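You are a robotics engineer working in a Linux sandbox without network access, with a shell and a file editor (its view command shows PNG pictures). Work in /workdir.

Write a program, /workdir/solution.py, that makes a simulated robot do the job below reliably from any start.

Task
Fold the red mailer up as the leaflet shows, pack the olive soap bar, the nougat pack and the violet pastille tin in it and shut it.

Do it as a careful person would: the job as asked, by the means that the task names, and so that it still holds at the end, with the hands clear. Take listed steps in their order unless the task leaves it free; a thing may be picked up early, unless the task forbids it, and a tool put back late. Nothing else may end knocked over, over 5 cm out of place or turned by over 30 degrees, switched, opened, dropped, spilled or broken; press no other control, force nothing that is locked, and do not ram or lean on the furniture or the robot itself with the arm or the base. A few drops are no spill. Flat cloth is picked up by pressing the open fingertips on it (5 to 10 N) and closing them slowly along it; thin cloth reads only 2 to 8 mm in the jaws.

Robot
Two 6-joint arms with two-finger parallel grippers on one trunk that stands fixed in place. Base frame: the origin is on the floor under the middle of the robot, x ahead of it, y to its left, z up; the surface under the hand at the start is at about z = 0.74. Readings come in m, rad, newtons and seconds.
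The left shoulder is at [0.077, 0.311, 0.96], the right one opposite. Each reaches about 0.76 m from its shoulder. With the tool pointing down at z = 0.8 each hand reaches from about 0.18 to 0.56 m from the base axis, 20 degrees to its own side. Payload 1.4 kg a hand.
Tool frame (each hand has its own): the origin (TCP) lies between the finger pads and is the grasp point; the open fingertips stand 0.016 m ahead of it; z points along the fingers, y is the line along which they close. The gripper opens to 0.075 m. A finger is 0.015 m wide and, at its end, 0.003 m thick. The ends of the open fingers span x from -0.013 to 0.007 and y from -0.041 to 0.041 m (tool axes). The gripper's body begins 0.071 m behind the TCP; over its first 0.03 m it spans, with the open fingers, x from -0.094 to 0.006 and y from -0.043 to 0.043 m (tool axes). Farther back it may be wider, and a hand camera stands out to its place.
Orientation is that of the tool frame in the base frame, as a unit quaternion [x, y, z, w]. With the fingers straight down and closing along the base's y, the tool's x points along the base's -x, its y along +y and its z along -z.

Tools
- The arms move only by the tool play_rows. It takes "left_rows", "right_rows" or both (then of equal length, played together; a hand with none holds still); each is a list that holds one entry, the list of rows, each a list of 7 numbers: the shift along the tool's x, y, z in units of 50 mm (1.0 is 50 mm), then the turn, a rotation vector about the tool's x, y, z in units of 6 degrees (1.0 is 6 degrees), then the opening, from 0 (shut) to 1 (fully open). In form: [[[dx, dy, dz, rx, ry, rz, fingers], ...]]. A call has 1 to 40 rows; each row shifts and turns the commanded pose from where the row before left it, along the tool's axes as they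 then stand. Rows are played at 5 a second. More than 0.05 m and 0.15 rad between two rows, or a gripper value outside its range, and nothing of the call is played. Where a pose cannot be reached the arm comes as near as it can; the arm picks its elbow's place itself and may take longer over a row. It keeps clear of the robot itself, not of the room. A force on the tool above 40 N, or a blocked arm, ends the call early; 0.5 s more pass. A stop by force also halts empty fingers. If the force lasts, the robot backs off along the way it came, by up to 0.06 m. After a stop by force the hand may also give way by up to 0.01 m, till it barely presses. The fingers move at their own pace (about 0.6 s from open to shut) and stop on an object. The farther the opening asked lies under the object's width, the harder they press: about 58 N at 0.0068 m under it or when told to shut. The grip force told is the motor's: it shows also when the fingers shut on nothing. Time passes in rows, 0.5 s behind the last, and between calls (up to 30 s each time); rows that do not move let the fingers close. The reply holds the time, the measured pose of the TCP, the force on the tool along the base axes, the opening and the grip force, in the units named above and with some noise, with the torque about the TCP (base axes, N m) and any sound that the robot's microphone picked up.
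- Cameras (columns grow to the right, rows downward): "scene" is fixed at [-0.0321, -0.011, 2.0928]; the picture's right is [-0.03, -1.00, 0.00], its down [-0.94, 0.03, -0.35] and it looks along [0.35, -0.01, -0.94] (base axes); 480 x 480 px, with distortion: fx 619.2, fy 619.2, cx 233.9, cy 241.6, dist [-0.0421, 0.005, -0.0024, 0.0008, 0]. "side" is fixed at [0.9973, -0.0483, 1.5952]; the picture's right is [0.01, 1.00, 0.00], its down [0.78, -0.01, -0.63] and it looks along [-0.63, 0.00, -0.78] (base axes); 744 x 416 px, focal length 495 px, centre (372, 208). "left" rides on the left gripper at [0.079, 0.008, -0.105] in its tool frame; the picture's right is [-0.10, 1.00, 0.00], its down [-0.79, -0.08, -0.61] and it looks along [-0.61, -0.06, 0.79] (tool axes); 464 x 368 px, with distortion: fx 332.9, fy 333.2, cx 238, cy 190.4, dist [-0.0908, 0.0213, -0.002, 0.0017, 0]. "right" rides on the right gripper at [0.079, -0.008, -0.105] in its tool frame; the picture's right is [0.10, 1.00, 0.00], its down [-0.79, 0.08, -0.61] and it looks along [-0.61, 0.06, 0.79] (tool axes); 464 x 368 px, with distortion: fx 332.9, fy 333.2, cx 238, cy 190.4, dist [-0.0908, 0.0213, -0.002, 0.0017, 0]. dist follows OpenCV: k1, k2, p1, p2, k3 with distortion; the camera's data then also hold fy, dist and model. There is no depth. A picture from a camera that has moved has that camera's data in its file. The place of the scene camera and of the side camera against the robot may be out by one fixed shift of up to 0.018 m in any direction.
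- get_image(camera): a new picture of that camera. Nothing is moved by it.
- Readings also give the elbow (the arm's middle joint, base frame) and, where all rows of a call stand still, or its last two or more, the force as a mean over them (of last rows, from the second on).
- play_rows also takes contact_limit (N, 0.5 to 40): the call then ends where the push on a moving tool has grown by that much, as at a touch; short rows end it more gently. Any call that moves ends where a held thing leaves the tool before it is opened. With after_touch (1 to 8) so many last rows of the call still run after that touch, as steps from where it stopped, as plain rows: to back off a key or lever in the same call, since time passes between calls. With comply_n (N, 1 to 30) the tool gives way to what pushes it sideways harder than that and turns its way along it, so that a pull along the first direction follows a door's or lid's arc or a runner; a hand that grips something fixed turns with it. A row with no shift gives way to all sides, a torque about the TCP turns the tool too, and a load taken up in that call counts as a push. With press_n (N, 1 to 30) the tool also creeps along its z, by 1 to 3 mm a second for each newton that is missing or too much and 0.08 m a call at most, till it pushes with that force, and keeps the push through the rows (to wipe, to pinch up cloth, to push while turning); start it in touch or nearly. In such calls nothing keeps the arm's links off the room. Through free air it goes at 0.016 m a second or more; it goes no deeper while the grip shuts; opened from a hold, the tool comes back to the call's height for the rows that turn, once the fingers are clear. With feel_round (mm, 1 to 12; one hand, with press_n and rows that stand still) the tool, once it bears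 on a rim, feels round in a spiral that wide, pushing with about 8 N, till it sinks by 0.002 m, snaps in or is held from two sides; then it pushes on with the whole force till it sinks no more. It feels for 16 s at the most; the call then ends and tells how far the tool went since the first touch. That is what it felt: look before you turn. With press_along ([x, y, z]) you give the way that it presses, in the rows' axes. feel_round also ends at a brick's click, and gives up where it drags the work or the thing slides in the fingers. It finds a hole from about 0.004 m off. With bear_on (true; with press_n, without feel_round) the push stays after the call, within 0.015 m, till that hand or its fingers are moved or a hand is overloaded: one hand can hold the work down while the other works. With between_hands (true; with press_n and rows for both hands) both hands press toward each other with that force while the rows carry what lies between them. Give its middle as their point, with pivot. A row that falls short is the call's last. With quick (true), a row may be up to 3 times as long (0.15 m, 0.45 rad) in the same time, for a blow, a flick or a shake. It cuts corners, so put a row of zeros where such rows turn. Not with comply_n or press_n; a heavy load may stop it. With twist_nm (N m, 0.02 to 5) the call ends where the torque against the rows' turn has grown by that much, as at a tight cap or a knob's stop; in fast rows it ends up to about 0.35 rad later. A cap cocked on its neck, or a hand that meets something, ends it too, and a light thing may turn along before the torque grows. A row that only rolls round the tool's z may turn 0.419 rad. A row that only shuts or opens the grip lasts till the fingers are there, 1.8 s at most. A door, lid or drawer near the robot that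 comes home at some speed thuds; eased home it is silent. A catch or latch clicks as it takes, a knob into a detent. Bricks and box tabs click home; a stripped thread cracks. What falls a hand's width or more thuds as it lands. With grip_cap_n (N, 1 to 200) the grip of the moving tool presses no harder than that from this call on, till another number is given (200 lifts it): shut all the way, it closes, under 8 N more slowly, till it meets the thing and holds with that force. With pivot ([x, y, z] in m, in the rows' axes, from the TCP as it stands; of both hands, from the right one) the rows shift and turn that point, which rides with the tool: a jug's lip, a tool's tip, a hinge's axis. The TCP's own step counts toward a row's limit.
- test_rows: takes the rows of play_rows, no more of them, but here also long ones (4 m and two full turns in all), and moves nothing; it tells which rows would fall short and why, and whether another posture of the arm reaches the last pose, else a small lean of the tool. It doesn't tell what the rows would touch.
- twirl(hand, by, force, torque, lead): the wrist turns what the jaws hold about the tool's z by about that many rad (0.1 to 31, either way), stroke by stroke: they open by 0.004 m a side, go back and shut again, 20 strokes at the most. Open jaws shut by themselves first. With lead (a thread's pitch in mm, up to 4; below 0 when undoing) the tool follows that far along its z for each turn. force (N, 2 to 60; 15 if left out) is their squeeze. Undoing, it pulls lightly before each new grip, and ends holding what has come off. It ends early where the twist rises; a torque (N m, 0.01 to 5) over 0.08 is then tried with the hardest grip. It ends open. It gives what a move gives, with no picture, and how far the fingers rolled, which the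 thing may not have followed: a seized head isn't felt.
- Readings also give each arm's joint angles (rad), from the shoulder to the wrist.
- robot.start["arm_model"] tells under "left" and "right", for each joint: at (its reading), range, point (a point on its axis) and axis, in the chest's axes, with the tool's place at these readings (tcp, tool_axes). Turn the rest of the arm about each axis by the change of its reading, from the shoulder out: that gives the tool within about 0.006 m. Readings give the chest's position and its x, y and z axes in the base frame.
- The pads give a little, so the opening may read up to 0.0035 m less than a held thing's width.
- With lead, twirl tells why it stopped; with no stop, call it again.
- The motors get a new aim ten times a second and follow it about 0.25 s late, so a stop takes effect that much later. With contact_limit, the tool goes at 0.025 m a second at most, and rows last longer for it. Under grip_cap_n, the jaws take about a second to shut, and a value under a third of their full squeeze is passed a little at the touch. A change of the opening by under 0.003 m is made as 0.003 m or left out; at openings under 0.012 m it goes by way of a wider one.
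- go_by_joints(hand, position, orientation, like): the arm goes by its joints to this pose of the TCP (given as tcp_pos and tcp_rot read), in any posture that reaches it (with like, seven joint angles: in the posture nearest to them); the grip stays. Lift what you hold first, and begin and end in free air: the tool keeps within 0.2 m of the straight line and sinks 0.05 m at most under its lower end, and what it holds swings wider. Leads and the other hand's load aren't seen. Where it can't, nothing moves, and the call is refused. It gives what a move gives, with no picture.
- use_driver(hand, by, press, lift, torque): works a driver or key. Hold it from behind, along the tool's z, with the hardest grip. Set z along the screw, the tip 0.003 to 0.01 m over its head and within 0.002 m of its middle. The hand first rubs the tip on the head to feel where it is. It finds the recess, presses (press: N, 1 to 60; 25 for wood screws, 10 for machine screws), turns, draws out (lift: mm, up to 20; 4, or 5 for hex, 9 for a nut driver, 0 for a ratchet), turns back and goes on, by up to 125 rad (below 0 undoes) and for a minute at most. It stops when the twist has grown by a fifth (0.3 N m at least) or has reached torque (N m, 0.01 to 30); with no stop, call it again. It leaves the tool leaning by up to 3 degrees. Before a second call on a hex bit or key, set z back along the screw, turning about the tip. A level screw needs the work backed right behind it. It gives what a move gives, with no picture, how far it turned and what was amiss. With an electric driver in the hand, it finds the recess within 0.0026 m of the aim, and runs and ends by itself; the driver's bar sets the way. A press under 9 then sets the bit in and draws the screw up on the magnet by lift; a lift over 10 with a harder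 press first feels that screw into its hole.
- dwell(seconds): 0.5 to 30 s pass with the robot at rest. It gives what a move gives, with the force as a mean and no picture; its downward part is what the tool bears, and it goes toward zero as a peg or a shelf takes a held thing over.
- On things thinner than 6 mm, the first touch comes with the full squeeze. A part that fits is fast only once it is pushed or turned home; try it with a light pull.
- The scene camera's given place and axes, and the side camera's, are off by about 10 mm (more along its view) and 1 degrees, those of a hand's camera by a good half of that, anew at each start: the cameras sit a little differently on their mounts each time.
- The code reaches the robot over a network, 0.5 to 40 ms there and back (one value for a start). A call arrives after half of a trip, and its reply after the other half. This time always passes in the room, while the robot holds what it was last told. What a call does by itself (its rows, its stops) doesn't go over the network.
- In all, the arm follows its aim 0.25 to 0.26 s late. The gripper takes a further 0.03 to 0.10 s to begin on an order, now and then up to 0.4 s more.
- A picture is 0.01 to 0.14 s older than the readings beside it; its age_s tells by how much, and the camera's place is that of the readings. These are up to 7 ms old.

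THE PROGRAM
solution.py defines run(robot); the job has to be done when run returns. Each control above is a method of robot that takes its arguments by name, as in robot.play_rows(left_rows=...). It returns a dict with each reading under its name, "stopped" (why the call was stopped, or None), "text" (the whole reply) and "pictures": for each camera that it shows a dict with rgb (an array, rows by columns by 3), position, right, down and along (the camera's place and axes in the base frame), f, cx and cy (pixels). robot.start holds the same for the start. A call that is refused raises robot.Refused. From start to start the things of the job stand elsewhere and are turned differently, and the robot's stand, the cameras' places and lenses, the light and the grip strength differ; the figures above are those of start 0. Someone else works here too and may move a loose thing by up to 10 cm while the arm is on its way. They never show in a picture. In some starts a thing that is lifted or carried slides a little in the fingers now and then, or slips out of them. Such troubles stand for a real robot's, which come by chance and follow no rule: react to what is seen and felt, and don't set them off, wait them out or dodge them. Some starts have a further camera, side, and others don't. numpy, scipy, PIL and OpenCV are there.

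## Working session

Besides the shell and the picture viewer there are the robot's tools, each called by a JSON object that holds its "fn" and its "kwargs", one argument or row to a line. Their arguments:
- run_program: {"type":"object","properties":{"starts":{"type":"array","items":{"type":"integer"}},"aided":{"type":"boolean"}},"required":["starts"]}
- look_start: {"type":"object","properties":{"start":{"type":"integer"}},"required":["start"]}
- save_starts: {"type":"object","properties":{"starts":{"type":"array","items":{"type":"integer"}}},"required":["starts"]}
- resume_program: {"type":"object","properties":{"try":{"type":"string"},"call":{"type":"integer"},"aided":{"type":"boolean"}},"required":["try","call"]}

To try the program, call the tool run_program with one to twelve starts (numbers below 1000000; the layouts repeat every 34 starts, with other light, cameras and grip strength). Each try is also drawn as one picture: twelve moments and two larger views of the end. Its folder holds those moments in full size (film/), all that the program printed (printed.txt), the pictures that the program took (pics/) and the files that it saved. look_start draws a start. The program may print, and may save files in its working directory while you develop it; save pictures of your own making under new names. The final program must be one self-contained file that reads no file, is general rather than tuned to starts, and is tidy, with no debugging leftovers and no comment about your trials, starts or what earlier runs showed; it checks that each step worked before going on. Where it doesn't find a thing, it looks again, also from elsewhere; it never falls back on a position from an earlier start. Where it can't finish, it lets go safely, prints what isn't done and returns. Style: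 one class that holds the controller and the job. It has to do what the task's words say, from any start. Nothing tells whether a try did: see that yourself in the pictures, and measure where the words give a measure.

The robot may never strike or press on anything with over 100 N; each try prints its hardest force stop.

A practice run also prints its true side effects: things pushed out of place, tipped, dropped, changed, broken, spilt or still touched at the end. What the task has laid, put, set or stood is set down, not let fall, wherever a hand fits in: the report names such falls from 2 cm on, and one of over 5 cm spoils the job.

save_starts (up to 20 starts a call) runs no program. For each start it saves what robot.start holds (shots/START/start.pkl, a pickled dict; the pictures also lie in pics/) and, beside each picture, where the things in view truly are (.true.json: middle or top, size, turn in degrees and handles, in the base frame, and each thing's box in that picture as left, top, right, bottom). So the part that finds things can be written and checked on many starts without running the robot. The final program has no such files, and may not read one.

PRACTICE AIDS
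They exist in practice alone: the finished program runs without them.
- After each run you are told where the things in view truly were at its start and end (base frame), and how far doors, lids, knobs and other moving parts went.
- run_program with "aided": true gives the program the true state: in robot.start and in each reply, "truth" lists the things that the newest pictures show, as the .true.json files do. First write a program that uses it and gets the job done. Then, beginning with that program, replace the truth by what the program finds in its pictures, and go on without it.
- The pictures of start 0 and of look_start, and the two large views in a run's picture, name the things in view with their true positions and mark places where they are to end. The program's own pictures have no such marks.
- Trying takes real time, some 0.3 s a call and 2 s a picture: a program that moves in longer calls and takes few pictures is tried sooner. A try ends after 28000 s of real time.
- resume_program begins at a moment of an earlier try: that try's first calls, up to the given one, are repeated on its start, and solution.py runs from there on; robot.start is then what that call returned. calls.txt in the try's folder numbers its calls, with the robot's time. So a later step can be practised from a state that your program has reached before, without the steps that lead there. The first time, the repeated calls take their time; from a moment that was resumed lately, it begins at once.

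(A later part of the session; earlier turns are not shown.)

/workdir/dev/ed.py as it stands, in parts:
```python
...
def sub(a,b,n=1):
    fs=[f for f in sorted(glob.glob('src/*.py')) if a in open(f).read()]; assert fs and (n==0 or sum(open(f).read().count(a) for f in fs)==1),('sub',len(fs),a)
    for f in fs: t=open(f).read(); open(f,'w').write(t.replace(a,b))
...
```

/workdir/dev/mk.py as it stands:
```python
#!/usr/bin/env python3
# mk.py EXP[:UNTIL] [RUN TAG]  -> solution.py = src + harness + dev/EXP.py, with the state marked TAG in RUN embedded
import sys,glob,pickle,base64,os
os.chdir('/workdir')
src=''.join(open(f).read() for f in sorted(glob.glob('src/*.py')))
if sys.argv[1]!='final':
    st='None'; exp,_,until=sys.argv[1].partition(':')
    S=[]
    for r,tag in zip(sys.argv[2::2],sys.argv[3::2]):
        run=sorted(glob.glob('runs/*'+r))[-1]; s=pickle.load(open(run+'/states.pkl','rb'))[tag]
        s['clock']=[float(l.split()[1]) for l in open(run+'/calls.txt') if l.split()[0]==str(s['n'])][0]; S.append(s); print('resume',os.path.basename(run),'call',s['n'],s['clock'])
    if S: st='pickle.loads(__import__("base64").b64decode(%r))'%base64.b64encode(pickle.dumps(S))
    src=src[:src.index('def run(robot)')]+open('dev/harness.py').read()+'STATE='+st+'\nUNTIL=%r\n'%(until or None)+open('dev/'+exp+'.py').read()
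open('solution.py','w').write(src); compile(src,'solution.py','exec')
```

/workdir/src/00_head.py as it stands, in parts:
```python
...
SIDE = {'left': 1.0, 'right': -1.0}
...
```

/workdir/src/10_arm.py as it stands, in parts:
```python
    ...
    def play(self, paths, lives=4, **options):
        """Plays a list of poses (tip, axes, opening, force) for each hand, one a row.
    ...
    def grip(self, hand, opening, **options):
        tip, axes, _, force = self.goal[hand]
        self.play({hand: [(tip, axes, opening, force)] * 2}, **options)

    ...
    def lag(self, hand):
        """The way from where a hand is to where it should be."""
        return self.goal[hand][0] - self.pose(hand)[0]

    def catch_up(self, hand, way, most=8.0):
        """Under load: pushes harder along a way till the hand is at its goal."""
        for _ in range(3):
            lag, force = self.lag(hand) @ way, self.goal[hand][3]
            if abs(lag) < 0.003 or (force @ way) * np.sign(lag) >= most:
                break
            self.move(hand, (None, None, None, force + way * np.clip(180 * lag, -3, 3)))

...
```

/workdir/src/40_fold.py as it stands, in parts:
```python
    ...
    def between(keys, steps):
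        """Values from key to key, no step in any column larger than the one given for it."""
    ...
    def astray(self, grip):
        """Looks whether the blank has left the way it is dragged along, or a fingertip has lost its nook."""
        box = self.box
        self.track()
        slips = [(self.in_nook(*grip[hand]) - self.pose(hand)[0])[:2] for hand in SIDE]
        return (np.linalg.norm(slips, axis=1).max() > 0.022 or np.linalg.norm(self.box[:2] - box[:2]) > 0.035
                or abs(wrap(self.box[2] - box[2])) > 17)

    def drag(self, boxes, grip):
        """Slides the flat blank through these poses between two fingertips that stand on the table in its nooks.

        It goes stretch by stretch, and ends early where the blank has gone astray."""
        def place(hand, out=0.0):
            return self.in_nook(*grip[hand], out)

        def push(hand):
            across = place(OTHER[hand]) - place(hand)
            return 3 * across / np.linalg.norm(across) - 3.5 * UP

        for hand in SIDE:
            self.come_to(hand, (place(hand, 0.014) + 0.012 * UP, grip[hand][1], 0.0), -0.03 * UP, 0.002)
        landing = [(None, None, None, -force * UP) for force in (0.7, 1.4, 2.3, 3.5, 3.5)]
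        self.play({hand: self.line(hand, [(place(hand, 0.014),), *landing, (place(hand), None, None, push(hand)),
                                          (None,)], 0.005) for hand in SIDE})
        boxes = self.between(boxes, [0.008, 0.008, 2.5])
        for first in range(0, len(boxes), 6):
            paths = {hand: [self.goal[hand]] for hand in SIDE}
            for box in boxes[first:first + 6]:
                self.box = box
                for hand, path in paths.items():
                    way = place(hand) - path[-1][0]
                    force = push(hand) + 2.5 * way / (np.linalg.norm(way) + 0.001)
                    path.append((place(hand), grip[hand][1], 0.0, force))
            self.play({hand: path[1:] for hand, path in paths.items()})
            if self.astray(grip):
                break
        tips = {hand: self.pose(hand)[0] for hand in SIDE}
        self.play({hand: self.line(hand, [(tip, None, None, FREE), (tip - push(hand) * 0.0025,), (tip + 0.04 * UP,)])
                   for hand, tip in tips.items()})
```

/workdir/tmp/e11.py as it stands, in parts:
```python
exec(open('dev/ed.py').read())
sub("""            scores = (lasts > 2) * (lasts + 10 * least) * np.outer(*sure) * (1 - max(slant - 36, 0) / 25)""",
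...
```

```bash
cd /workdir && cat src/60_job.py src/42_plan.py && dev/dg 090 3418 | cut -c1-220 | head -90
```

```text
    # ------------------------------------------------------------------ the job

    def place_blank(self):
        """Drags the flat blank as far along the way to its station as one grip lasts."""
        way = np.array(self.way_of_blank())
        lasts, grip = self.nook_grip(way)
        if lasts < 3:
            raise Hindered('the blank is out of reach')
        self.drag(way[:lasts], grip)
        self.park(*SIDE)
        self.track()

    def blank_is_placed(self):
        miss = self.stations['blank'] - self.box
        return np.linalg.norm(miss[:2]) < 0.018 and abs(wrap(miss[2])) < 8

    def next_step(self):
        """The first step that is not done, as far as is seen."""
        fold = self.fold
        if not self.stations:
            return Step('finding the blank', self.calibrate)
        for name in GOODS:
            if name not in self.goods and name not in self.carried:
                return Step(f'finding the {name}', lambda: self.find(name))
        if fold['front'] < 60:
            stations = ('blank', 'overbend', 'back')
            if not self.blank_is_placed():
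                return Step('turning the blank', self.place_blank, (), stations)
            return Step('raising the front wall', self.raise_front, ('floor', 'front', 'back'), stations)
        if fold['back'] < 55:
            return Step('raising the back wall', self.raise_back, ('front', 'back', 'lid'), ('back',))
        for side in SIDE:
            ears = (f'{side} front ear', f'{side} back ear')
            if fold[f'{side} outer'] < 25 and min(map(fold.get, ears)) < 60:
                return Step(f'folding the {side} ears', lambda: self.fold_ears(side), ('front', 'back', *ears),
                            (f'{side} ears',))
        for side in ('right', 'left'):
            if not self.latched[side]:
                creases = ('front', 'back', f'{side} outer', f'{side} top', f'{side} inner')
                return Step(f'locking the {side} wall', lambda: self.roll_side(side), creases, (f'{side} wall',))
        for name in GOODS:
            if name not in self.packed:
                return Step(f'packing the {name}', lambda: self.pack(name), ('lid',))
        if fold['lid'] < 35:
            for side in SIDE:
                if side not in self.wings_in or fold[f'{side} wing'] < 65:
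                    return Step(f'folding the {side} wing', lambda: self.fold_wing(side), ('lid', f'{side} wing'))
            if fold['flap'] < 58:
                return Step('folding the tuck flap', lambda: self.fold_flap('left'), ('lid', 'flap'))
        if not self.shut:
            return Step('shutting the lid', lambda: self.shut_lid('left'), ('lid', 'flap', 'left wing', 'right wing'))
        return None

    def make_room(self, stations):
        """The step that gets one of the goods out of the way of the work at these stations, if any is in it."""
        order = list(STATIONS)
        later = order[order.index(stations[0]):order.index('packing')]
        for name, pose in self.goods.items():
            if self.clear_of_work(self.outline(name, pose), stations).min() < 0.002:
                return Step(f'moving the {name} aside', lambda: self.move_aside(name, stations, later))
        return None

    def withdraw(self):
        """Puts back any of the goods that is in the jaws, lets go of everything and takes both hands out of the way."""
        self.goal = {hand: (*self.pose(hand), self.goal[hand][2], FREE) for hand in SIDE}
        self.trim, self.seating = dict.fromkeys(SIDE, np.zeros(6)), None
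        if self.load and self.width(self.load.hand) > 0.008:
            with contextlib.suppress(Hindered, self.robot.Refused):
                self.set_down(*self.load[:4], -0.085 * UP)
        load, self.load = self.load, None
        for hand in SIDE:
            tip, axes, _, _ = self.goal[hand]
            back = tip - 0.05 * axes[:, 2]
            release = [(None, None, min(self.width(hand) / JAW + 0.3, 1.0)), (None,), (None,)]
            ways = [release, [(back,), (back + 0.06 * UP,)]] if self.surroundings()(tip) < 0.07 else []
            if load and load.hand == hand and self.width(hand) > 0.008:
                ways = [[(np.r_[tip[:2], TABLE + 0.012],)], release, [(np.r_[tip[:2], TABLE + 0.11],)]]
            for way in ways:
                with contextlib.suppress(Hindered, self.robot.Refused):
                    self.move(hand, *way, grip_cap_n=200 if way is ways[-1] else 10)
        for hand in SIDE:
            with contextlib.suppress(Hindered, self.robot.Refused):
                self.park(hand)

    def recover(self, creases):
        """After a mishap: gets clear, and looks at the mailer anew; the goods will be looked for again."""
        self.withdraw()
        if self.stations:
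            self.fold['floor'], self.goods = 0.0, {}
            with contextlib.suppress(Hindered):
                self.track(*creases)

    def do(self):
        """Takes step after step, each till it is seen to be done, and gives up on one that fails time and again."""
        attempts = collections.Counter()
        while step := self.next_step():
            step = step.stations and self.make_room(step.stations) or step
            attempts[step.what] += 1
            if attempts[step.what] > 8:
                self.withdraw()
                print(f'Not done: {step.what}, and all that comes after it.')
                return
            try:
                step.action()
            except (Hindered, self.robot.Refused) as trouble:
                print(f'While {step.what}: {trouble}')
                self.recover(step.creases)
        self.withdraw()
        astray = [panel for panel in ('flap', 'left wing', 'right wing') if self.fold[panel] < 60]
        if astray:
            print(f"Not done: tucking in the lid's {' and '.join(astray)}.")
        else:
            print('The mailer is folded, packed and shut.')


def run(robot):
    MailerJob(robot).do()

    # ------------------------------------------------------------------ where the work is done

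    def blank_outline(self, box, panels=PANELS):
        return np.vstack([self.rim[name][0][::3] for name in panels]) @ turn('z', box[2]).T + [*box[:2], 0]

    def ease_at(self, hand, boxes, tip, axes, space, card):
        """For the mailer at each of these poses: how easily a hand takes a pose on it, and by which joint angles."""
        turns, places = about(2, np.radians(boxes[:, 2])), boxes * [1, 1, 0]
        tip, axes = places + turns @ tip, turns @ axes
        joints = self.motor_joints(hand, tip, axes)[0]
        links = (self.forward(hand, joints + self.offset[hand])[2][:, 2:] - places[:, None]) @ turns
        clear = card.query(links)[0].min(axis=1) - 0.04
        return np.minimum(self.ease(hand, tip, axes, space), 0.1 + 12 * clear), joints

    def plan_station(self, name, space):
        """The mailer's pose in which the arms most easily reach all that a step asks, with room on the table."""
        headings, sweep, aside, standing, worker, holding, working = STATIONS[name]
        m = -1 if name.startswith('right') else 1
        hands = (OTHER[worker], worker)[::m]
        xs, ys = np.arange(0.33, 0.49, 0.01), np.arange(-0.13, 0.131, 0.01)
        boxes = np.array(list(itertools.product(xs, ys, headings))) * [1, 1, m]
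        card = KDTree(self.card_points(np.zeros(3), {**dict.fromkeys(PANELS, 0), 'back': 85 * standing}))
        margins, joints, footing = [], {}, [(-0.045, 0.09, 0), (-0.045, -0.09, 0)]
        for hand, poses in zip(hands, (holding, working)):
            for pose in np.reshape(poses, (-1, 6)) * [0.001, 0.001 * m, 0.001, m, 1, m]:
                ease, joints[hand] = self.ease_at(hand, boxes, pose[:3] + TABLE * UP, self.lean(*pose[3:]), space, card)
                margins += [ease, 0.2 + 10 * self.apart(joints)] if len(joints) > 1 and name != 'packing' else [ease]
                footing += [pose[:3]] * int(pose[2] < 0.005)
        outline = np.vstack([PANELS[panel][3] for panel in PANELS if name == 'blank' or 'inner' in panel])
        for points, edges, turns in ((np.array(footing), slice(4), [0]), (outline, slice(2, 4), sweep)):
            for turned in turns:
                placed = points @ about(2, -np.radians(boxes[:, 2] + turned)) + (boxes * [1, 1, 0])[:, None]
                margins.append(0.1 + 15 * self.room_on_table(placed)[edges].min(axis=(0, 2)))
        usual = [0.41, (self.left + self.right) / 2 + aside, boxes[:, 2].mean()]
        strain = (np.maximum(0.3 - np.array(margins), 0) ** 3).sum(axis=0)
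        return boxes[(strain + (boxes - usual) ** 2 @ [0.3, 0.5, 2e-5]).argmin()]

    def way_of_blank(self):
        """Poses by which the flat blank goes to its station, turning about its middle."""
        middle, goal = np.array([0.043, 0, 0]), self.stations['blank']
        start, end = (box[:2] + (turn('z', box[2]) @ middle)[:2] for box in (self.box, goal))
        turns = self.box[2] + wrap(goal[2] - self.box[2]) * np.linspace(0, 1, 25)
        way = []
        for t, heading in zip(np.linspace(0, 1, 25), turns):
            box = np.r_[start + (end - start) * t - (turn('z', heading) @ middle)[:2], heading]
            _, _, mat, leaflet = np.minimum(self.room_on_table(self.blank_outline(box)).min(axis=1) - 0.015, 0)
            way.append(box + np.array([leaflet, -mat, 0]) * (0 < t < 1))
        return way

    def clear_of_work(self, points, steps):
        """How far points on the table keep from what the mailer, and the fingers at its edges, sweep in these steps."""
        def local(boxes):
            return np.array([(points[..., :2] - box[:2]) @ turn('z', box[2])[:2, :2] for box in boxes])

        way = self.way_of_blank() if 'blank' in steps else [self.box]
        a, b = np.moveaxis(local(self.between([way[-1], *map(self.stations.get, steps)], [0.02, 0.02, 6])), -1, 0)
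        gaps = [np.hypot(np.maximum(np.abs(a) - 0.056, 0), np.maximum(np.abs(b) - 0.226, 0))]
        if 'blank' in steps:
            gaps.append(-self.depth_in_blank(local(way)))
        for step, finger in {'blank': (-0.135, 0.03), 'right wall': (0.008, -0.24), 'left wall': (0.008, 0.24)}.items():
            if step in steps:
                gaps.append(np.linalg.norm(local([self.stations[step]]) - finger, axis=-1) - 0.022)
        return np.vstack(gaps).min(axis=0)
== 090_start3418
#58 6 l(-61, 145) ax[0 0 -1] r(61, -145) ax[0 0 -1] -5->-54; l(2 -1 z-1) r(-9 -4 z-1) off(1 -1 7); l(-1 -2 z-1) r(-8 -3 z-1) off(4 -2 3); l(-1 -2 z-1) r(-9 -3 z0) off(-8 -7 7); l(-2 -1 z-1) r(-7 -3 z0) off(-14 -8 9); l(-
#90 7 l(-61, 145) ax[-.1 -.2 -1] r(223, -84) ax[0 0 -1] -50->-70; l(-2 1 z-0) r(-1 -9 z0) off(-0 -9 4); l(-3 2 z-0) r(-2 -9 z0) off(-8 -7 5); l(-4 2 z-1) r(-2 -7 z1) off(-19 -5 7); l(-4 2 z-2) r(-1 -7 z1) off(-28 -2 9) 
#116 8 l(-61, 145) ax[-.1 -.2 -1] r(223, -84) ax[0 0 -1] -60->-70; l(-2 2 z-1) r(-1 -5 z0) off(-6 -11 1); l(-2 2 z-1) r(-2 -5 z0) off(-14 -11 3); l(-2 0 z-0) r(-2 -6 z0) off(-23 -12 6);! l(-3 1 z-1) r(-1 -6 z0) off(-30 -
#141 9 l(-61, 145) ax[-0 -.2 -1] r(223, -84) ax[0 0 -1] -62->-70; l(-1 1 z-1) r(6 -8 z1) off(-5 -3 2); l(-0 0 z-1) r(5 -9 z0) off(-14 -6 4); l(-2 3 z-1) r(-1 -8 z0) off(-20 -7 5); l(-3 3 z-2) r(-1 -7 z-0) off(-29 -10 7) 
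#166 10 l(-61, 145) ax[-0 -.2 -1] r(223, -84) ax[0 0 -1] -62->-70; l(0 1 z-1) r(8 -6 z1) off(-5 -5 2); l(-0 -0 z-1) r(7 -7 z0) off(-14 -7 4); l(-0 -1 z-1) r(2 -9 z0) off(-22 -9 6);! l(-2 -2 z-2) r(-0 -9 z1) off(-31 -10 8
#190 11 l(-61, 145) ax[-0 -.2 -1] r(223, -84) ax[0 0 -1] -62->-70; l(-2 1 z-0) r(4 -8 z0) off(-6 -6 2); l(-2 0 z-1) r(3 -8 z0) off(-15 -9 4); l(-2 0 z-1) r(0 -9 z1) off(-23 -11 6); l(-3 1 z-1) r(-0 -9 z0) off(-23 -11 6) 
#215 12 l(-61, 145) ax[-0 -.2 -1] r(223, -84) ax[0 0 -1] -64->-70; l(-2 2 z-1) r(2 -8 z0) off(-5 -8 1); l(-3 1 z-0) r(0 -8 z1) off(-12 -9 3); l(-4 2 z-1) r(0 -9 z0) off(-18 -12 4); l(-4 1 z-1) r(0 -9 z-0) off(-25 -14 6) 
#241 13 l(-61, 145) ax[-0 -.2 -1] r(223, -84) ax[0 0 -1] -64->-70; l(-3 4 z-1) r(0 -8 z1) off(-4 0 1); l(-2 3 z-1) r(0 -8 z1) off(-12 -3 3); l(-3 3 z-1) r(-1 -8 z2) off(-18 -7 4); l(-3 2 z-1) r(-0 -9 z1) off(-26 -10 6) 
#268 14 turning blank
```

```bash
cd /workdir && cat dev/dg; dev/dg 090 3418 | sed -n 2,5p; grep -n "astray\|drag" dev/harness.py dev/mk.py 2>/dev/null | head; ls dev; ls runs | tail -15
```

```text
#!/bin/bash
# dg RUN [starts]: drag logs
/workdir/dev/lg $1 ${2:-.} 'turning blank' | grep -E '^==|turning blank' | sed -E 's/ \| = B\([^)]*\)( d\([^)]*\))?( e\([^)]*\))?//g; s/ \| ~ UNREACH[^|]*/ U/g; s/ turning blank \| NOOKS//; s/stopped in row[^|]*//; s/\.5//g' | sed 's/ | drag/;/g' | cut -c1-520
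#58 6 l(-61, 145) ax[0 0 -1] r(61, -145) ax[0 0 -1] -5->-54; l(2 -1 z-1) r(-9 -4 z-1) off(1 -1 7); l(-1 -2 z-1) r(-8 -3 z-1) off(4 -2 3); l(-1 -2 z-1) r(-9 -3 z0) off(-8 -7 7); l(-2 -1 z-1) r(-7 -3 z0) off(-14 -8 9); l(-3 -2 z-1) r(-8 -2 z1) off(-22 -8 12); l(-2 3 z-1) r(-5 -1 z1) off(-6 -7 3) 
#90 7 l(-61, 145) ax[-.1 -.2 -1] r(223, -84) ax[0 0 -1] -50->-70; l(-2 1 z-0) r(-1 -9 z0) off(-0 -9 4); l(-3 2 z-0) r(-2 -9 z0) off(-8 -7 5); l(-4 2 z-1) r(-2 -7 z1) off(-19 -5 7); l(-4 2 z-2) r(-1 -7 z1) off(-28 -2 9) 
#116 8 l(-61, 145) ax[-.1 -.2 -1] r(223, -84) ax[0 0 -1] -60->-70; l(-2 2 z-1) r(-1 -5 z0) off(-6 -11 1); l(-2 2 z-1) r(-2 -5 z0) off(-14 -11 3); l(-2 0 z-0) r(-2 -6 z0) off(-23 -12 6);! l(-3 1 z-1) r(-1 -6 z0) off(-30 -12 8) 
#141 9 l(-61, 145) ax[-0 -.2 -1] r(223, -84) ax[0 0 -1] -62->-70; l(-1 1 z-1) r(6 -8 z1) off(-5 -3 2); l(-0 0 z-1) r(5 -9 z0) off(-14 -6 4); l(-2 3 z-1) r(-1 -8 z0) off(-20 -7 5); l(-3 3 z-2) r(-1 -7 z-0) off(-29 -10 7) 
ang
base.py
data.py
dg
dry.py
e1.py
e2.py
e3.py
e4.py
ed.py
ends.py
fake.py
full.py
grips.py
harness.py
harness_old.py
inside.py
keys.py
kin.py
l2
lg
ll
mk.py
mk.sh
mont.py
off.py
pics.py
reach.py
refit.py
refit2.py
reshow.py
show.py
smoke.py
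tr
tx
v1.py
v2.py
w1.py
wA.py
x1.py
x10.py
x11.py
x12.py
x13.py
x14.py
x15.py
x16.py
x17.py
x18.py
x19.py
x2.py
x20.py
x21.py
x22.py
x23.py
x24.py
x25.py
x3.py
x4.py
x5.py
x6.py
x7.py
x8.py
x9.py
y1.py
z1.py
z2.py
089_start6813
089_start6814
089_start6833
090_start3402
090_start3403
090_start3409
090_start3410
090_start3415
090_start3418
090_start3432
090_start6811
090_start6812
090_start6813
090_start6814
090_start6833
```

```bash
cd /workdir && cat dev/full.py | head -120; ls runs/090_start3418 | head; dev/tr 090_start3418 95 114 | cut -c1-200
```

```text
def nudge(J,side): MailerJob.nudge_back(J,side); J.see('nudged','scene')
Dev.nudge_back=nudge
def experiment(J):
    J.until=UNTIL; J.do()
def gape(J,v):
    g=MailerJob.gape(J,v); J.log('gape %.0f'%(g*1e6)); return g
Dev.gape=gape
def astray(J,grip):
    plan=J.box.copy(); r=MailerJob.astray(J,grip); seen=J.box; out=[]
    if 'red mailer' in J.T: J.box=J.true_box()
    for h in SIDE:
        e=turn('z',-J.box[2]-grip[h][0][2])@(J.pose(h)[0]-J.in_nook(*grip[h]))
        out.append('%s(%.0f %.0f z%.0f)'%(h[0],*e*1e3))
    d=J.box-plan; J.box=seen
    J.log('drag'+'!'*int(r),*out,'off(%.0f %.0f %.0f)'%(d[0]*1e3,d[1]*1e3,wrap(d[2]))); return r
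Dev.astray=astray
def drag(J,boxes,grip):
    J.log('NOOKS',*['%s%s ax%s'%(h[0],grip[h][0][:2],f3(np.round(turn('z',-J.box[2]-grip[h][0][2])@grip[h][1][:,2],1))) for h in SIDE],'%.0f->%.0f'%(boxes[0][2],boxes[-1][2])); MailerJob.drag(J,boxes,grip)
Dev.drag=drag
calls.txt
film
film.png
fits.pkl
log.txt
pics
printed.txt
solution.py
states.pkl
texts.txt
#95 l at [-71 154 12] err [-0 1 -0] F [-1 -0 0] cmdF [0 0 0] w 0.0
#95 r at [236 -95 11] err [2 2 -1] F [-1 -2 1] cmdF [0 0 0] w 0.0
#96 l at [-71 154 12] err [-0 1 -0] F [-1 -1 -0] cmdF [0 0 0] w 0.0
#96 r at [233 -100 5] err [-1 -3 -7] F [5 11 -2] cmdF [0 0 0] w 0.0
#99 l at [-57 140 -1] err [4 -3 -1] F [-4 -0 5] cmdF [2 -2 -4] w 0.0
#99 r at [224 -92 -1] err [-1 -7 -1] F [3 -4 4] cmdF [-2 2 -4] w 0.0
#100 l at [-63 131 -0] err [-2 -12 -0] F [-7 -4 5] cmdF [4 -1 -4] w 0.0
#100 r at [231 -79 0] err [5 6 0] F [5 3 4] cmdF [-3 0 -4] w 0.0
#103 l at [-70 124 -0] err [-10 -20 -0] F [-8 -2 6] cmdF [4 -1 -4] w 0.0
#103 r at [226 -79 0] err [0 5 0] F [4 3 4] cmdF [-3 0 -4] w 0.0
#106 l at [-79 112 -1] err [-19 -32 -1] F [-9 -5 8] cmdF [4 -1 -4] w 0.0
#106 r at [224 -79 1] err [-2 6 1] F [3 2 3] cmdF [-3 0 -4] w 0.0
#109 l at [-88 101 -2] err [-28 -43 -2] F [-6 0 9] cmdF [4 -1 -4] w 0.0
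#109 r at [223 -79 1] err [-3 5 1] F [3 3 4] cmdF [-3 0 -4] w 0.0
#112 l at [-59 144 33] err [-3 1 -6] F [-1 -0 -0] cmdF [0 0 0] w 0.0
#112 r at [223 -91 36] err [2 -5 -4] F [0 9 -2] cmdF [0 0 0] w 0.0
#113 r at [222 -90 36] err [1 -5 -4] F [0 2 -1] cmdF [0 0 0] w 0.0
```

```bash
cd /workdir && export OMP_NUM_THREADS=1 && cat > tmp/e1.py <<'EOF'
exec(open('dev/ed.py').read())
sub('''        boxes = self.between(boxes, [0.008, 0.008, 2.5])
        for first in range(0, len(boxes), 6):
            paths = {hand: [self.goal[hand]] for hand in SIDE}
            for box in boxes[first:first + 6]:
                self.box = box
                for hand, path in paths.items():
                    way = place(hand) - path[-1][0]
                    force = push(hand) + 2.5 * way / (np.linalg.norm(way) + 0.001)
                    path.append((place(hand), grip[hand][1], 0.0, force))
            self.play({hand: path[1:] for hand, path in paths.items()})
            if self.astray(grip):
                break
''','''        boxes, ways, pulls = self.between(boxes, [0.008, 0.008, 2.5]), {}, dict.fromkeys(SIDE, 3.3)
        for first in range(0, len(boxes), 6):
            paths = {hand: [self.goal[hand]] for hand in SIDE}
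            for box in boxes[first:first + 6]:
                self.box = box
                for hand, path in paths.items():
                    way = place(hand) - path[-1][0]
                    ways[hand] = way / (np.linalg.norm(way) + 0.0005)
                    path.append((place(hand), grip[hand][1], 0.0, push(hand) + pulls[hand] * ways[hand]))
            self.play({hand: path[1:] for hand, path in paths.items()})
            for hand in SIDE:
                pulls[hand] = np.clip(pulls[hand] + 130 * (self.lag(hand) @ ways[hand] - 0.004), 2.5, 7)
            if self.astray(grip):
                break
        else:
            for hand in SIDE:
                if self.lag(hand) @ ways[hand] > 0.01:
                    self.catch_up(hand, ways[hand])
''')
sub('''        It goes stretch by stretch, and ends early where the blank has gone astray."""''',
'''        It goes stretch by stretch, pulls harder with a hand that trails, and ends early where the blank goes astray."""''')
EOF
python3 tmp/e1.py; sed -n 175,376p src/50_steps.py
```

```text
        if self.fold[f'{side} top'] + self.fold[f'{side} inner'] < 45:
            return self.shove(panel, (start, 0, 0.2 * s, 0, 33, -52 * s), (60, 0, 0.197 * s, 0, 33, -42 * s),
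                              (90, 0, 0.197 * s, 0, 33, -20 * s)) + self.roll_over(side, *keys)
        path = []
        for angle, roll, push in self.between([(np.clip(start, 25, 70), 54, 0), (75, 45, 1.5), (94, 25, 2)], [4, 4, 1]):
            frame, origin = self.crease(panel, angle)
            axes = self.aim(0, 33, -s * roll)
            path.append((origin + frame @ [0, s * 0.145, -CARD / 2] - s * 0.68 * JAW / 2 * axes[:, 1], axes, 0.68,
                         push * frame[:, 2]))
        return path + self.roll_over(side, (80, 0.035, 0.7, 16, 3), *keys[-3:])

    def roll_side(self, side):
        """Rolls a side panel up and over the ears, and works its tabs into the floor's slots."""
        panels, holder = [f'{side} {part}' for part in ('outer', 'top', 'inner')], OTHER[side]
        first = not self.latched[holder]
        front = 83 if first else 90
        self.hold(holder, self.stations[f'{side} wall'], front=front)
        if self.fold[panels[0]] < 20:
            self.lift_side(side)
        if first:
            self.fold['front'] = front
            self.play({holder: self.carry(holder, 'front', (*self.box, 0, 90, 13))})
            self.nudge_back(side)
        path = self.stand_side(side)
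        self.travel(side, path[0], 0.04 * path[0][1][:, 2])
        self.play({side: path})
        self.fold.update(dict.fromkeys(panels, 90))
        self.move(side, (*self.clasp(side, 14, 0.034, 0.04)[:2], 0.58), step=0.008)
        self.seat_tabs(side)
        self.let_go(holder)
        self.park(holder)
        self.track(*panels, hand=side)
        if self.fold[panels[0]] > 80 and self.fold[panels[1]] + self.fold[panels[2]] > 160:
            self.press_top(side)
        self.seating = None
        self.park(side)
        self.track(*panels)

    def seat_tabs(self, side):
        """Squeezes the rolled wall, so that its tabs come over their slots, and rocks the jaws till they click in."""
        self.seating = side
        self.play({side: [self.clasp(side, 14, 0.036, 0.03)] * 3}, grip_cap_n=45)
        self.move(side, self.clasp(side, 14, 0.038))
        for press in (7, 7, 9, 11, 13):
            self.move(side, (None, None, None, FREE), (None, None, (self.width(side) + 0.005) / JAW), (None,))
            self.move(side, (*self.clasp(side, 2, 0.036)[:2], 0.013 / JAW, FREE), step=0.003)
            self.grip(side, 0.0)
            self.move(side, (*self.clasp(side, 14, 0.036)[:3], -press * UP), step=0.003)
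            if self.latched[side]:
                break
        self.move(side, (None, None, None, FREE), (None, None, (self.width(side) + 0.005) / JAW), (None,))
        self.move(side, (None, None, 0.6), (None,), grip_cap_n=200)
        self.let_go(side, 0.8)
        if not self.latched[side]:
            self.move(side, (self.goal[side][0] + 0.06 * UP, None, 1.0))

    def press_top(self, side):
        """Presses the top of a rolled wall home, lightly at first to feel that the fingertips stand on it."""
        b = SIDE[side] * 0.0892
        self.move(side, (self.at(0, b, 0.076), self.aim(0, 33), 0.0))
        self.settle(side)
        self.move(side, (self.at(0, b, 0.069),), (None, None, None, -5 * UP), (None,), step=0.005)
        if self.pose(side)[0][2] > TABLE + 0.06:
            self.move(side, (None, None, None, -16 * UP), (None,))
        self.shift(side, 0.05 * UP)

    # ------------------------------------------------------------------ the lid

    def fold_wing(self, side):
        self.hold(OTHER[side], self.stations[f'{side} wing'])
        self.fold_in(side, 'wing')
        self.wings_in.add(side)
        self.let_go(OTHER[side])
        self.park(OTHER[side])
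        self.inspect([side], (0.04, 0.09, 0.11), (0, -15, -30, 15), 45, f'{side} wing', 'lid')

    def on_flap(self, hand, *keys):
        """Poses in which the pad of the upper finger bears on the tuck flap from outside.

        Each key gives: the flap's angle, how far the lid gives way, the tool's angle from upright, the tips'
        distance from the crease, the gap of the jaws, and the pushes down and toward the back."""
        s, back, path = SIDE[hand], turn('z', self.box[2])[:, 0], []
        for flap, lid, lean, reach, gap, down, push in self.between(keys, [5, 5, 5, 0.008, 0.008, 2, 2]):
            frame, origin = self.frames(fold={**self.fold, 'flap': flap, 'lid': self.fold['lid'] + lid})['flap']
            axes = self.aim(-90 * s, 36, s * lean)
            clear = (0.058 - reach) * np.sin(np.radians(max(lean - flap - lid, 0)))
            path.append((origin + frame @ [0.2216 + reach, 0.015 * s, -0.002] + s * (clear - gap / 2) * axes[:, 1],
                         axes, gap / JAW, push * back - down * UP))
        return path

    def fold_flap(self, hand):
        """Pinches the tuck flap and breaks its crease, then presses its end down till it is bent well over."""
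        self.slide(self.stations['lid'])
        start = self.fold['flap']
        if start < 30:
            path = []
            for flap, back, down in self.between([(start, 0, 0), (start, 0, 7), (start + 20, 2.5, 7), (50, 1.5, 6),
                                                  (78, 0.5, 4), (42, 0, 0)], [5, 1, 3.5]):
                frame, origin = self.crease('flap', flap)
                path.append((origin + frame @ [0.2336, 0.015 * SIDE[hand], 0],
                             frame @ turn('y', 90) @ self.lean(-90 * SIDE[hand], 36), 0.0,
                             back * turn('z', self.box[2])[:, 0] - down * UP))
            self.come_to(hand, (path[0][0] - 0.06 * path[0][1][:, 2], path[0][1], 0.6), FREE, 0.008)
            self.move(hand, path[0][:2])
            self.settle(hand, 0.002)
            self.grip(hand, 0.0)
            if self.width(hand) < 0.001:
                raise Hindered('the tuck flap is not in the jaws')
            self.play({hand: path[:-8]})
            self.wait(3)
            self.play({hand: path[-8:] + self.on_flap(hand, *[(36, 0, 42, 0.012, 0.014, 0, 0)] * 3,
                                                      (36, 0, 42, 0.052, 0.014, 0, 0))})
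            start = 42
        else:
            pose = self.on_flap(hand, (start - 8, 0, min(start, 70), 0.052, 0.025, 0, 0))[0]
            self.travel(hand, pose, 0.03 * pose[1][:, 2])
            self.settle(hand, 0.002)
        keys = [(start - 6, 0, min(start, 70), 0.052, 0.014, 0, 0),
                (start - 2, 1, min(start + 20, 76), 0.052, 0.02, 1.5, 0.5),
                (max(start, 66), 3, 76, 0.053, 0.02, 4, 0.5), (90, 5, 72, 0.052, 0.02, 4, 0.5),
                (110, 3, 68, 0.048, 0.02, 3.5, 1), (123, 2, 67, 0.047, 0.02, 3, 1.3)]
        self.play({hand: self.on_flap(hand, *keys)})
        self.wait(8)
        self.play({hand: self.on_flap(hand, keys[-1], (95, 1, 66, 0.046, 0.02, 0, 0), (60, 0, 64, 0.048, 0.02, 0, 0),
                                      (60, 0, 64, 0.085, 0.02, 0, 0))})
        self.fold['flap'] = 73
        self.inspect([hand], (0.04, 0.05, 0.15), (-75, -60, -90, -45), 65, 'flap', 'lid')

    def astride(self, hand, *keys):
        """Poses in which the jaws stand astride the corner between lid and tuck flap.

        Each key gives: the angles of lid and flap, the front finger's distance from the flap's crease, and the pushes
        toward the lid's crease and round it."""
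        s, path = SIDE[hand], []
        for lid, flap, reach, down, push in self.between(keys, [4, 5, 0.005, 2, 2]):
            lean = np.interp(lid, [10, 20, 40, 56, 70], [2, 5, 15, 27, 35])
            frames = self.frames(fold={**self.fold, 'lid': lid, 'flap': flap})
            axes, (frame, origin) = self.aim(-90 * s, 36, s * lean), frames['lid']
            front = frames['flap'][1] + frames['flap'][0] @ [0.2216 + reach, 0.012 * s, -0.002]
            gap = ((front - origin) @ frame[:, 2] + 0.002) / -(s * axes[:, 1] @ frame[:, 2])
            gap = min(gap + 0.0006 * max(115 - flap, 0), 0.056)
            path.append((front + gap / 2 * s * axes[:, 1], axes, gap / JAW, frame @ [-down, 0, push]))
        return path

    def lower_lid(self, hand):
        """Keeps the tuck flap bent between the jaws while they lower the lid, till it is inside the front wall."""
        flap, lid = self.fold['flap'], min(self.fold['lid'], 40)
        keys = [(self.fold['lid'] + 2, flap, 0.046, 0, 0), (lid + 5, max(95, flap), 0.046, 2.5, 0),
                (lid + 3, 112, 0.042, 2.5, 0), (lid + 2, 122, 0.036, 2.5, 0), (lid + 6, 122, 0.036, 3, 2.5),
                (max(lid + 7, 20), 122, 0.036, 2.5, 3.5)]
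        tip, axes, opening, _ = self.astride(hand, keys[0])[0]
        self.come_to(hand, (tip - 0.012 * axes[:, 2], axes, opening), -0.01 * UP, 0.002)
        self.play({hand: self.line(hand, [(tip,)], 0.008) + self.astride(hand, *keys)})
        for key in [(42, 122, 0.035, 2, 3.5), (57, 121, 0.034, 2, 3.5), (70, 120, 0.032, 1.5, 3.5)]:
            if key[0] > keys[-1][0]:
                self.play({hand: self.astride(hand, keys[-1], key)})
                keys.append(key)
            if key[0] < 60 and self.lag(hand) @ self.crease('lid', key[0])[0][:, 2] > 0.02:
                self.wings_in.clear()
                raise Hindered('a wing of the lid catches on a side wall')
        self.catch_up(hand, self.crease('lid', 70)[0][:, 2], 7)

    def on_lid(self, hand, *keys):
        """Poses in which the rear finger bears on the lid.

        Each key gives: the lid's angle, the gap of the jaws, the tool's angle from upright and the push."""
        s, path = SIDE[hand], []
        for lid, gap, lean, push in self.between(keys, [4, 0.008, 5, 2]):
            axes, (frame, origin) = self.aim(-90 * s, 36, s * lean), self.crease('lid', lid)
            path.append((origin + frame @ [0.1896, 0.012 * s, -CARD / 2] - gap / 2 * s * axes[:, 1], axes, gap / JAW,
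                         push * frame[:, 2]))
        return path

    def shut_lid(self, hand):
        """Lowers the lid, presses it home, and looks from both sides whether it stays shut with all tucked in."""
        self.slide(self.stations['lid'])
        if self.fold['lid'] < 62:
            self.lower_lid(hand)
            push = np.linalg.norm(self.goal[hand][3])
            keys = [(70, 0.037, 35, push), (74, 0.045, 14, push), (78, 0.065, 5, push), (91, 0.07, 0, 11)]
        else:
            keys = [(self.fold['lid'] - 12, 0.07, 0, 0), (self.fold['lid'], 0.07, 0, 0), (91, 0.07, 0, 13)]
            self.come_to(hand, self.on_lid(hand, keys[0])[0][:3], -0.02 * UP, 0.003)
        self.play({hand: self.on_lid(hand, *keys)})
        self.wait(30)
        self.fold.update(lid=90, flap=90)
        self.shift(hand, 0.06 * UP)
        self.wait(5)
        views = self.inspect([hand, OTHER[hand]], (-0.02, 0.05, 0.05), (-75, -60, -90, -45), 60,
                             'lid', 'flap', 'left wing', 'right wing')
        self.shut = self.fold['lid'] > (72 if views else 84) and sum(map(self.gape, views)) < 15e-6
        if not self.shut:
            self.fold['lid'] = min(self.fold['lid'], 84)

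    def gape(self, view):
        """The area (m^2) of the black hole that shows at the lid's near front corner while the lid is ajar."""
        corner = self.at(-0.045, 0.08 * SIDE[view['name']], 0.066)
        pixel, red = np.linalg.norm(corner - view['place']) / view['f'], view['light'][..., 0]
        centre = self.project(view, corner).astype(int).tolist()
        near = cv2.circle(np.zeros(red.shape, 'u1'), centre, int(0.014 / pixel), 1, -1)
        usual = np.median(red[self.silhouette(view, self.frames()) > 0])
        return (near * (red < usual / 4)).sum() * pixel ** 2
```

```bash
cd /workdir && export OMP_NUM_THREADS=1 && cat runs/086_start6801/printed.txt | cut -c1-200 | head -30; sed -n 535,600p runs/086_start6801/calls.txt | cut -c1-130; ls runs/086_start6801/pics | grep png | awk -F_ '$1>=520 && $1<=600' | tr '\n' ' '; cat dev/mont.py
```

```text
While moving the pastille tin aside: stopped in row 3 (left hand): the held thing left the tool; the commanded pose is now the measured one
While shutting the lid: the front wall is not in the jaws
While shutting the lid: the front wall is not in the jaws
While shutting the lid: the front wall is not in the jaws
While shutting the lid: the front wall is not in the jaws
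While shutting the lid: the front wall is not in the jaws
While shutting the lid: the front wall is not in the jaws
Not done: shutting the lid, and all that comes after it.
535 1176.7 s dwell
536 1178.6 s play_rows
537 1184.1 s dwell
538 1185.8 s play_rows
539 1185.9 s get_image
540 1190.9 s play_rows
541 1194.6 s play_rows
542 1194.6 s get_image
543 1198.2 s play_rows
544 1198.2 s get_image
545 1198.3 s get_image
546 1207.7 s play_rows
547 1208.5 s play_rows
548 1208.5 s get_image
549 1208.5 s get_image
550 1213.4 s play_rows
551 1214.5 s play_rows
552 1215.9 s play_rows
553 1216.6 s play_rows
554 1217.3 s play_rows
555 1221.0 s play_rows
556 1251.5 s dwell
557 1253.2 s play_rows
558 1258.7 s dwell
559 1260.4 s play_rows
560 1260.4 s get_image
561 1265.6 s play_rows
562 1269.1 s play_rows
563 1269.1 s get_image
564 1272.5 s play_rows
565 1272.5 s get_image
566 1272.5 s get_image
567 1280.0 s play_rows
568 1280.8 s play_rows
569 1281.5 s play_rows
570 1281.5 s get_image
571 1281.5 s get_image
572 1283.4 s play_rows
573 1284.6 s play_rows
574 1286.3 s play_rows
575 1287.5 s play_rows
576 1291.3 s play_rows
577 1291.3 s get_image
578 1291.4 s get_image
579 1300.0 s play_rows
580 1300.7 s play_rows
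581 1300.7 s get_image
582 1300.7 s get_image
583 1302.6 s play_rows
584 1303.8 s play_rows
585 1305.5 s play_rows
586 1306.8 s play_rows
587 1310.6 s play_rows
588 1310.6 s get_image
589 1310.6 s get_image
590 1318.4 s play_rows
591 1319.2 s play_rows
592 1319.2 s get_image
593 1319.2 s get_image
594 1321.1 s play_rows
595 1322.3 s play_rows
596 1324.0 s play_rows
597 1325.2 s play_rows
598 1329.0 s play_rows
599 1329.0 s get_image
600 1329.1 s get_image
522_right.png 524_scene.png 525_side.png 528_scene.png 529_side.png 534_scene.png 535_side.png 537_scene.png 538_side.png 550_left.png 552_scene.png 553_side.png 558_scene.png 559_side.png 571_left.png 575_right.png 577_scene.png 578_side.png 581_scene.png 582_side.png 593_left.png 596_right.png 599_scene.png 600_side.png import sys,glob,cv2,numpy as np
T=[]
for a in sys.argv[1:]:
    r,ps=a.split(':')
    for p in ps.split(','):
        f=glob.glob(f'/workdir/runs/*{r}/pics/{p}_*.png')[0]; im=cv2.imread(f); s=min(370/im.shape[1],290/im.shape[0]); im=cv2.resize(im,None,fx=s,fy=s,interpolation=cv2.INTER_AREA)
        t=np.zeros((290,370,3),'u1'); t[:im.shape[0],:im.shape[1]]=im[:290,:370]; cv2.putText(t,r[-4:]+' '+p,(3,16),0,.6,(0,255,255),2); T.append(t)
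while len(T)%4: T.append(np.zeros_like(T[0]))
cv2.imwrite('/workdir/tmp/m.png',np.vstack([np.hstack(T[i:i+4]) for i in range(0,len(T),4)]))
```

```bash
cd /workdir && export OMP_NUM_THREADS=1 && python3 - <<'EOF'
import cv2,numpy as np,glob
T=[]
for p in ['550_left','571_left','575_right','593_left']:
    im=cv2.imread(f'runs/086_start6801/pics/{p}.png'); im=cv2.resize(im,None,fx=1.4,fy=1.4,interpolation=cv2.INTER_CUBIC); cv2.putText(im,p,(3,20),0,.7,(0,255,255),2); T.append(im)
cv2.imwrite('tmp/m.png',np.vstack([np.hstack(T[:2]),np.hstack(T[2:])]))
EOF
```

```text
(no output)
```

View /workdir/tmp/m.png

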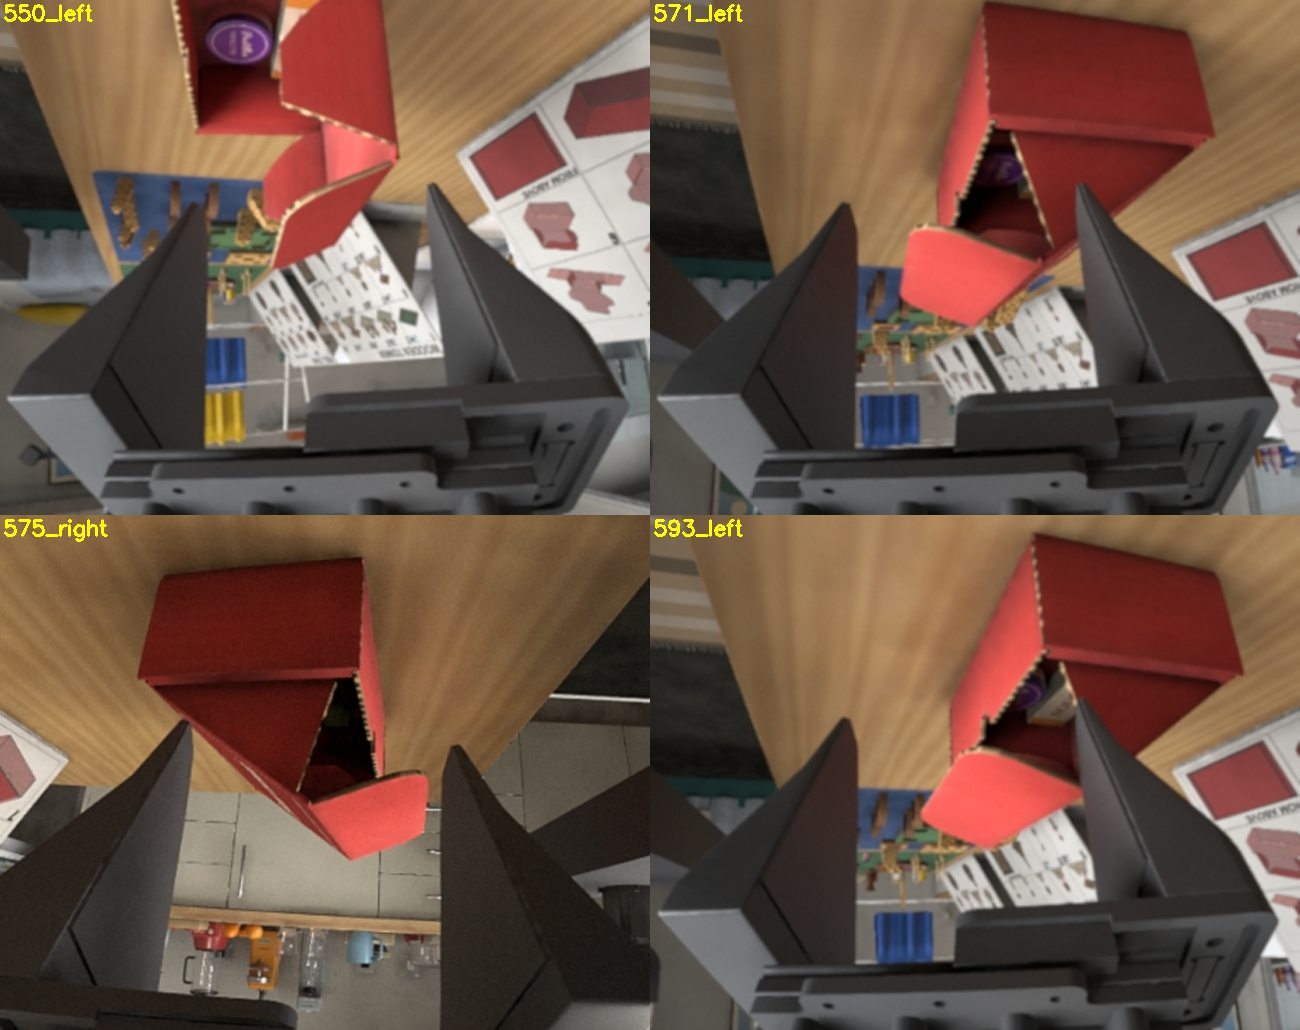

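```bash
cd /workdir && export OMP_NUM_THREADS=1 && ls runs/086_start6801/film runs/086_start6801 | head -30; python3 - <<'EOF'
import cv2,numpy as np,glob
T=[]
for p in ['558_scene','577_scene','581_scene','599_scene','559_side','578_side','582_side','600_side']:
    im=cv2.imread(f'runs/086_start6801/pics/{p}.png')
    im=im[130:350,110:330] if 'scene' in p else im[60:300,250:490]
    im=cv2.resize(im,(380,380),interpolation=cv2.INTER_CUBIC); cv2.putText(im,p,(3,20),0,.7,(0,255,255),2); T.append(im)
cv2.imwrite('tmp/m.png',np.vstack([np.hstack(T[:4]),np.hstack(T[4:])]))
EOF
cat tmp/rp.py
```

```text
runs/086_start6801:
calls.txt
film
film.png
pics
printed.txt
solution.py

runs/086_start6801/film:
00_0s.png
01_172s.png
02_445s.png
03_712s.png
04_855s.png
05_977s.png
06_1072s.png
07_1208s.png
08_1291s.png
09_1329s.png
10_1359s.png
11_1397s.png
import sys,glob,os,json,pickle,numpy as np
from PIL import Image
exec(''.join(open(f).read() for f in sorted(glob.glob('/workdir/src/*.py'))))
n=sys.argv[1]; d=f'/workdir/runs/086_start{n}/pics/'
class R: start=pickle.load(open(f'/workdir/shots/{n}/start.pkl','rb'))
fs={c:[f for f in sorted(glob.glob(d+f'*_{c}.png')) if not os.path.basename(f).startswith('000')] for c in('scene','side','left','right')}
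class J(MailerJob):
    def travel(s,*a): pass
    def park(s,*a): pass
    def viewpoints(s,h,c): return [0]*6
    def look(s,c,f=None):
        f=f or fs[c].pop(0); p=dict(R.start['pictures'][c]); p.update({k:v for k,v in json.load(open(f[:-3]+'json')).items() if k in('position','right','down','along')}); p['rgb']=np.array(Image.open(f).convert('RGB'))
        s.reading=dict(s.reading)
        for h in SIDE:
            if h==c:
                pl,ax=s.stated_pose(p); tool=ax@M[c][1].T; q=s.inverse(c,pl-tool@M[c][0],tool)[0]
            else: q=s.inverse(h,np.array([.25,.44*SIDE[h],.97]),TOOL_DOWN)[0]
            s.reading[f'{h}_joint angles']=np.insert(q,2,0); s.reading[f'{h}_grip_width']=.075
        return s.view(c,p)
j=J(R); M=dict(j.mount); j.calibrate(); np.set_printoptions(precision=3,suppress=True,linewidth=200)
print(n,'box',j.box,'near',j.near,'L',j.left,'R',j.right,'far',j.far[::20,1],'station',j.stations['blank'])
def at(k): 
    j.fit_mailer([j.look(c,glob.glob(d+f'{k+i:03d}_{c}.png')[0]) for i,c in enumerate(('scene','side'))],())
for k in map(int,sys.argv[2:]):
    try: at(k)
    except Hindered as e: print(e)
    w=np.array(j.way_of_blank()); l,g=j.nook_grip(w); print(k,'box',j.box,'lasts',l,'end',w[max(l-1,0)],g and {h:g[h][0] for h in g}); print('   way',*w[::4])
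```

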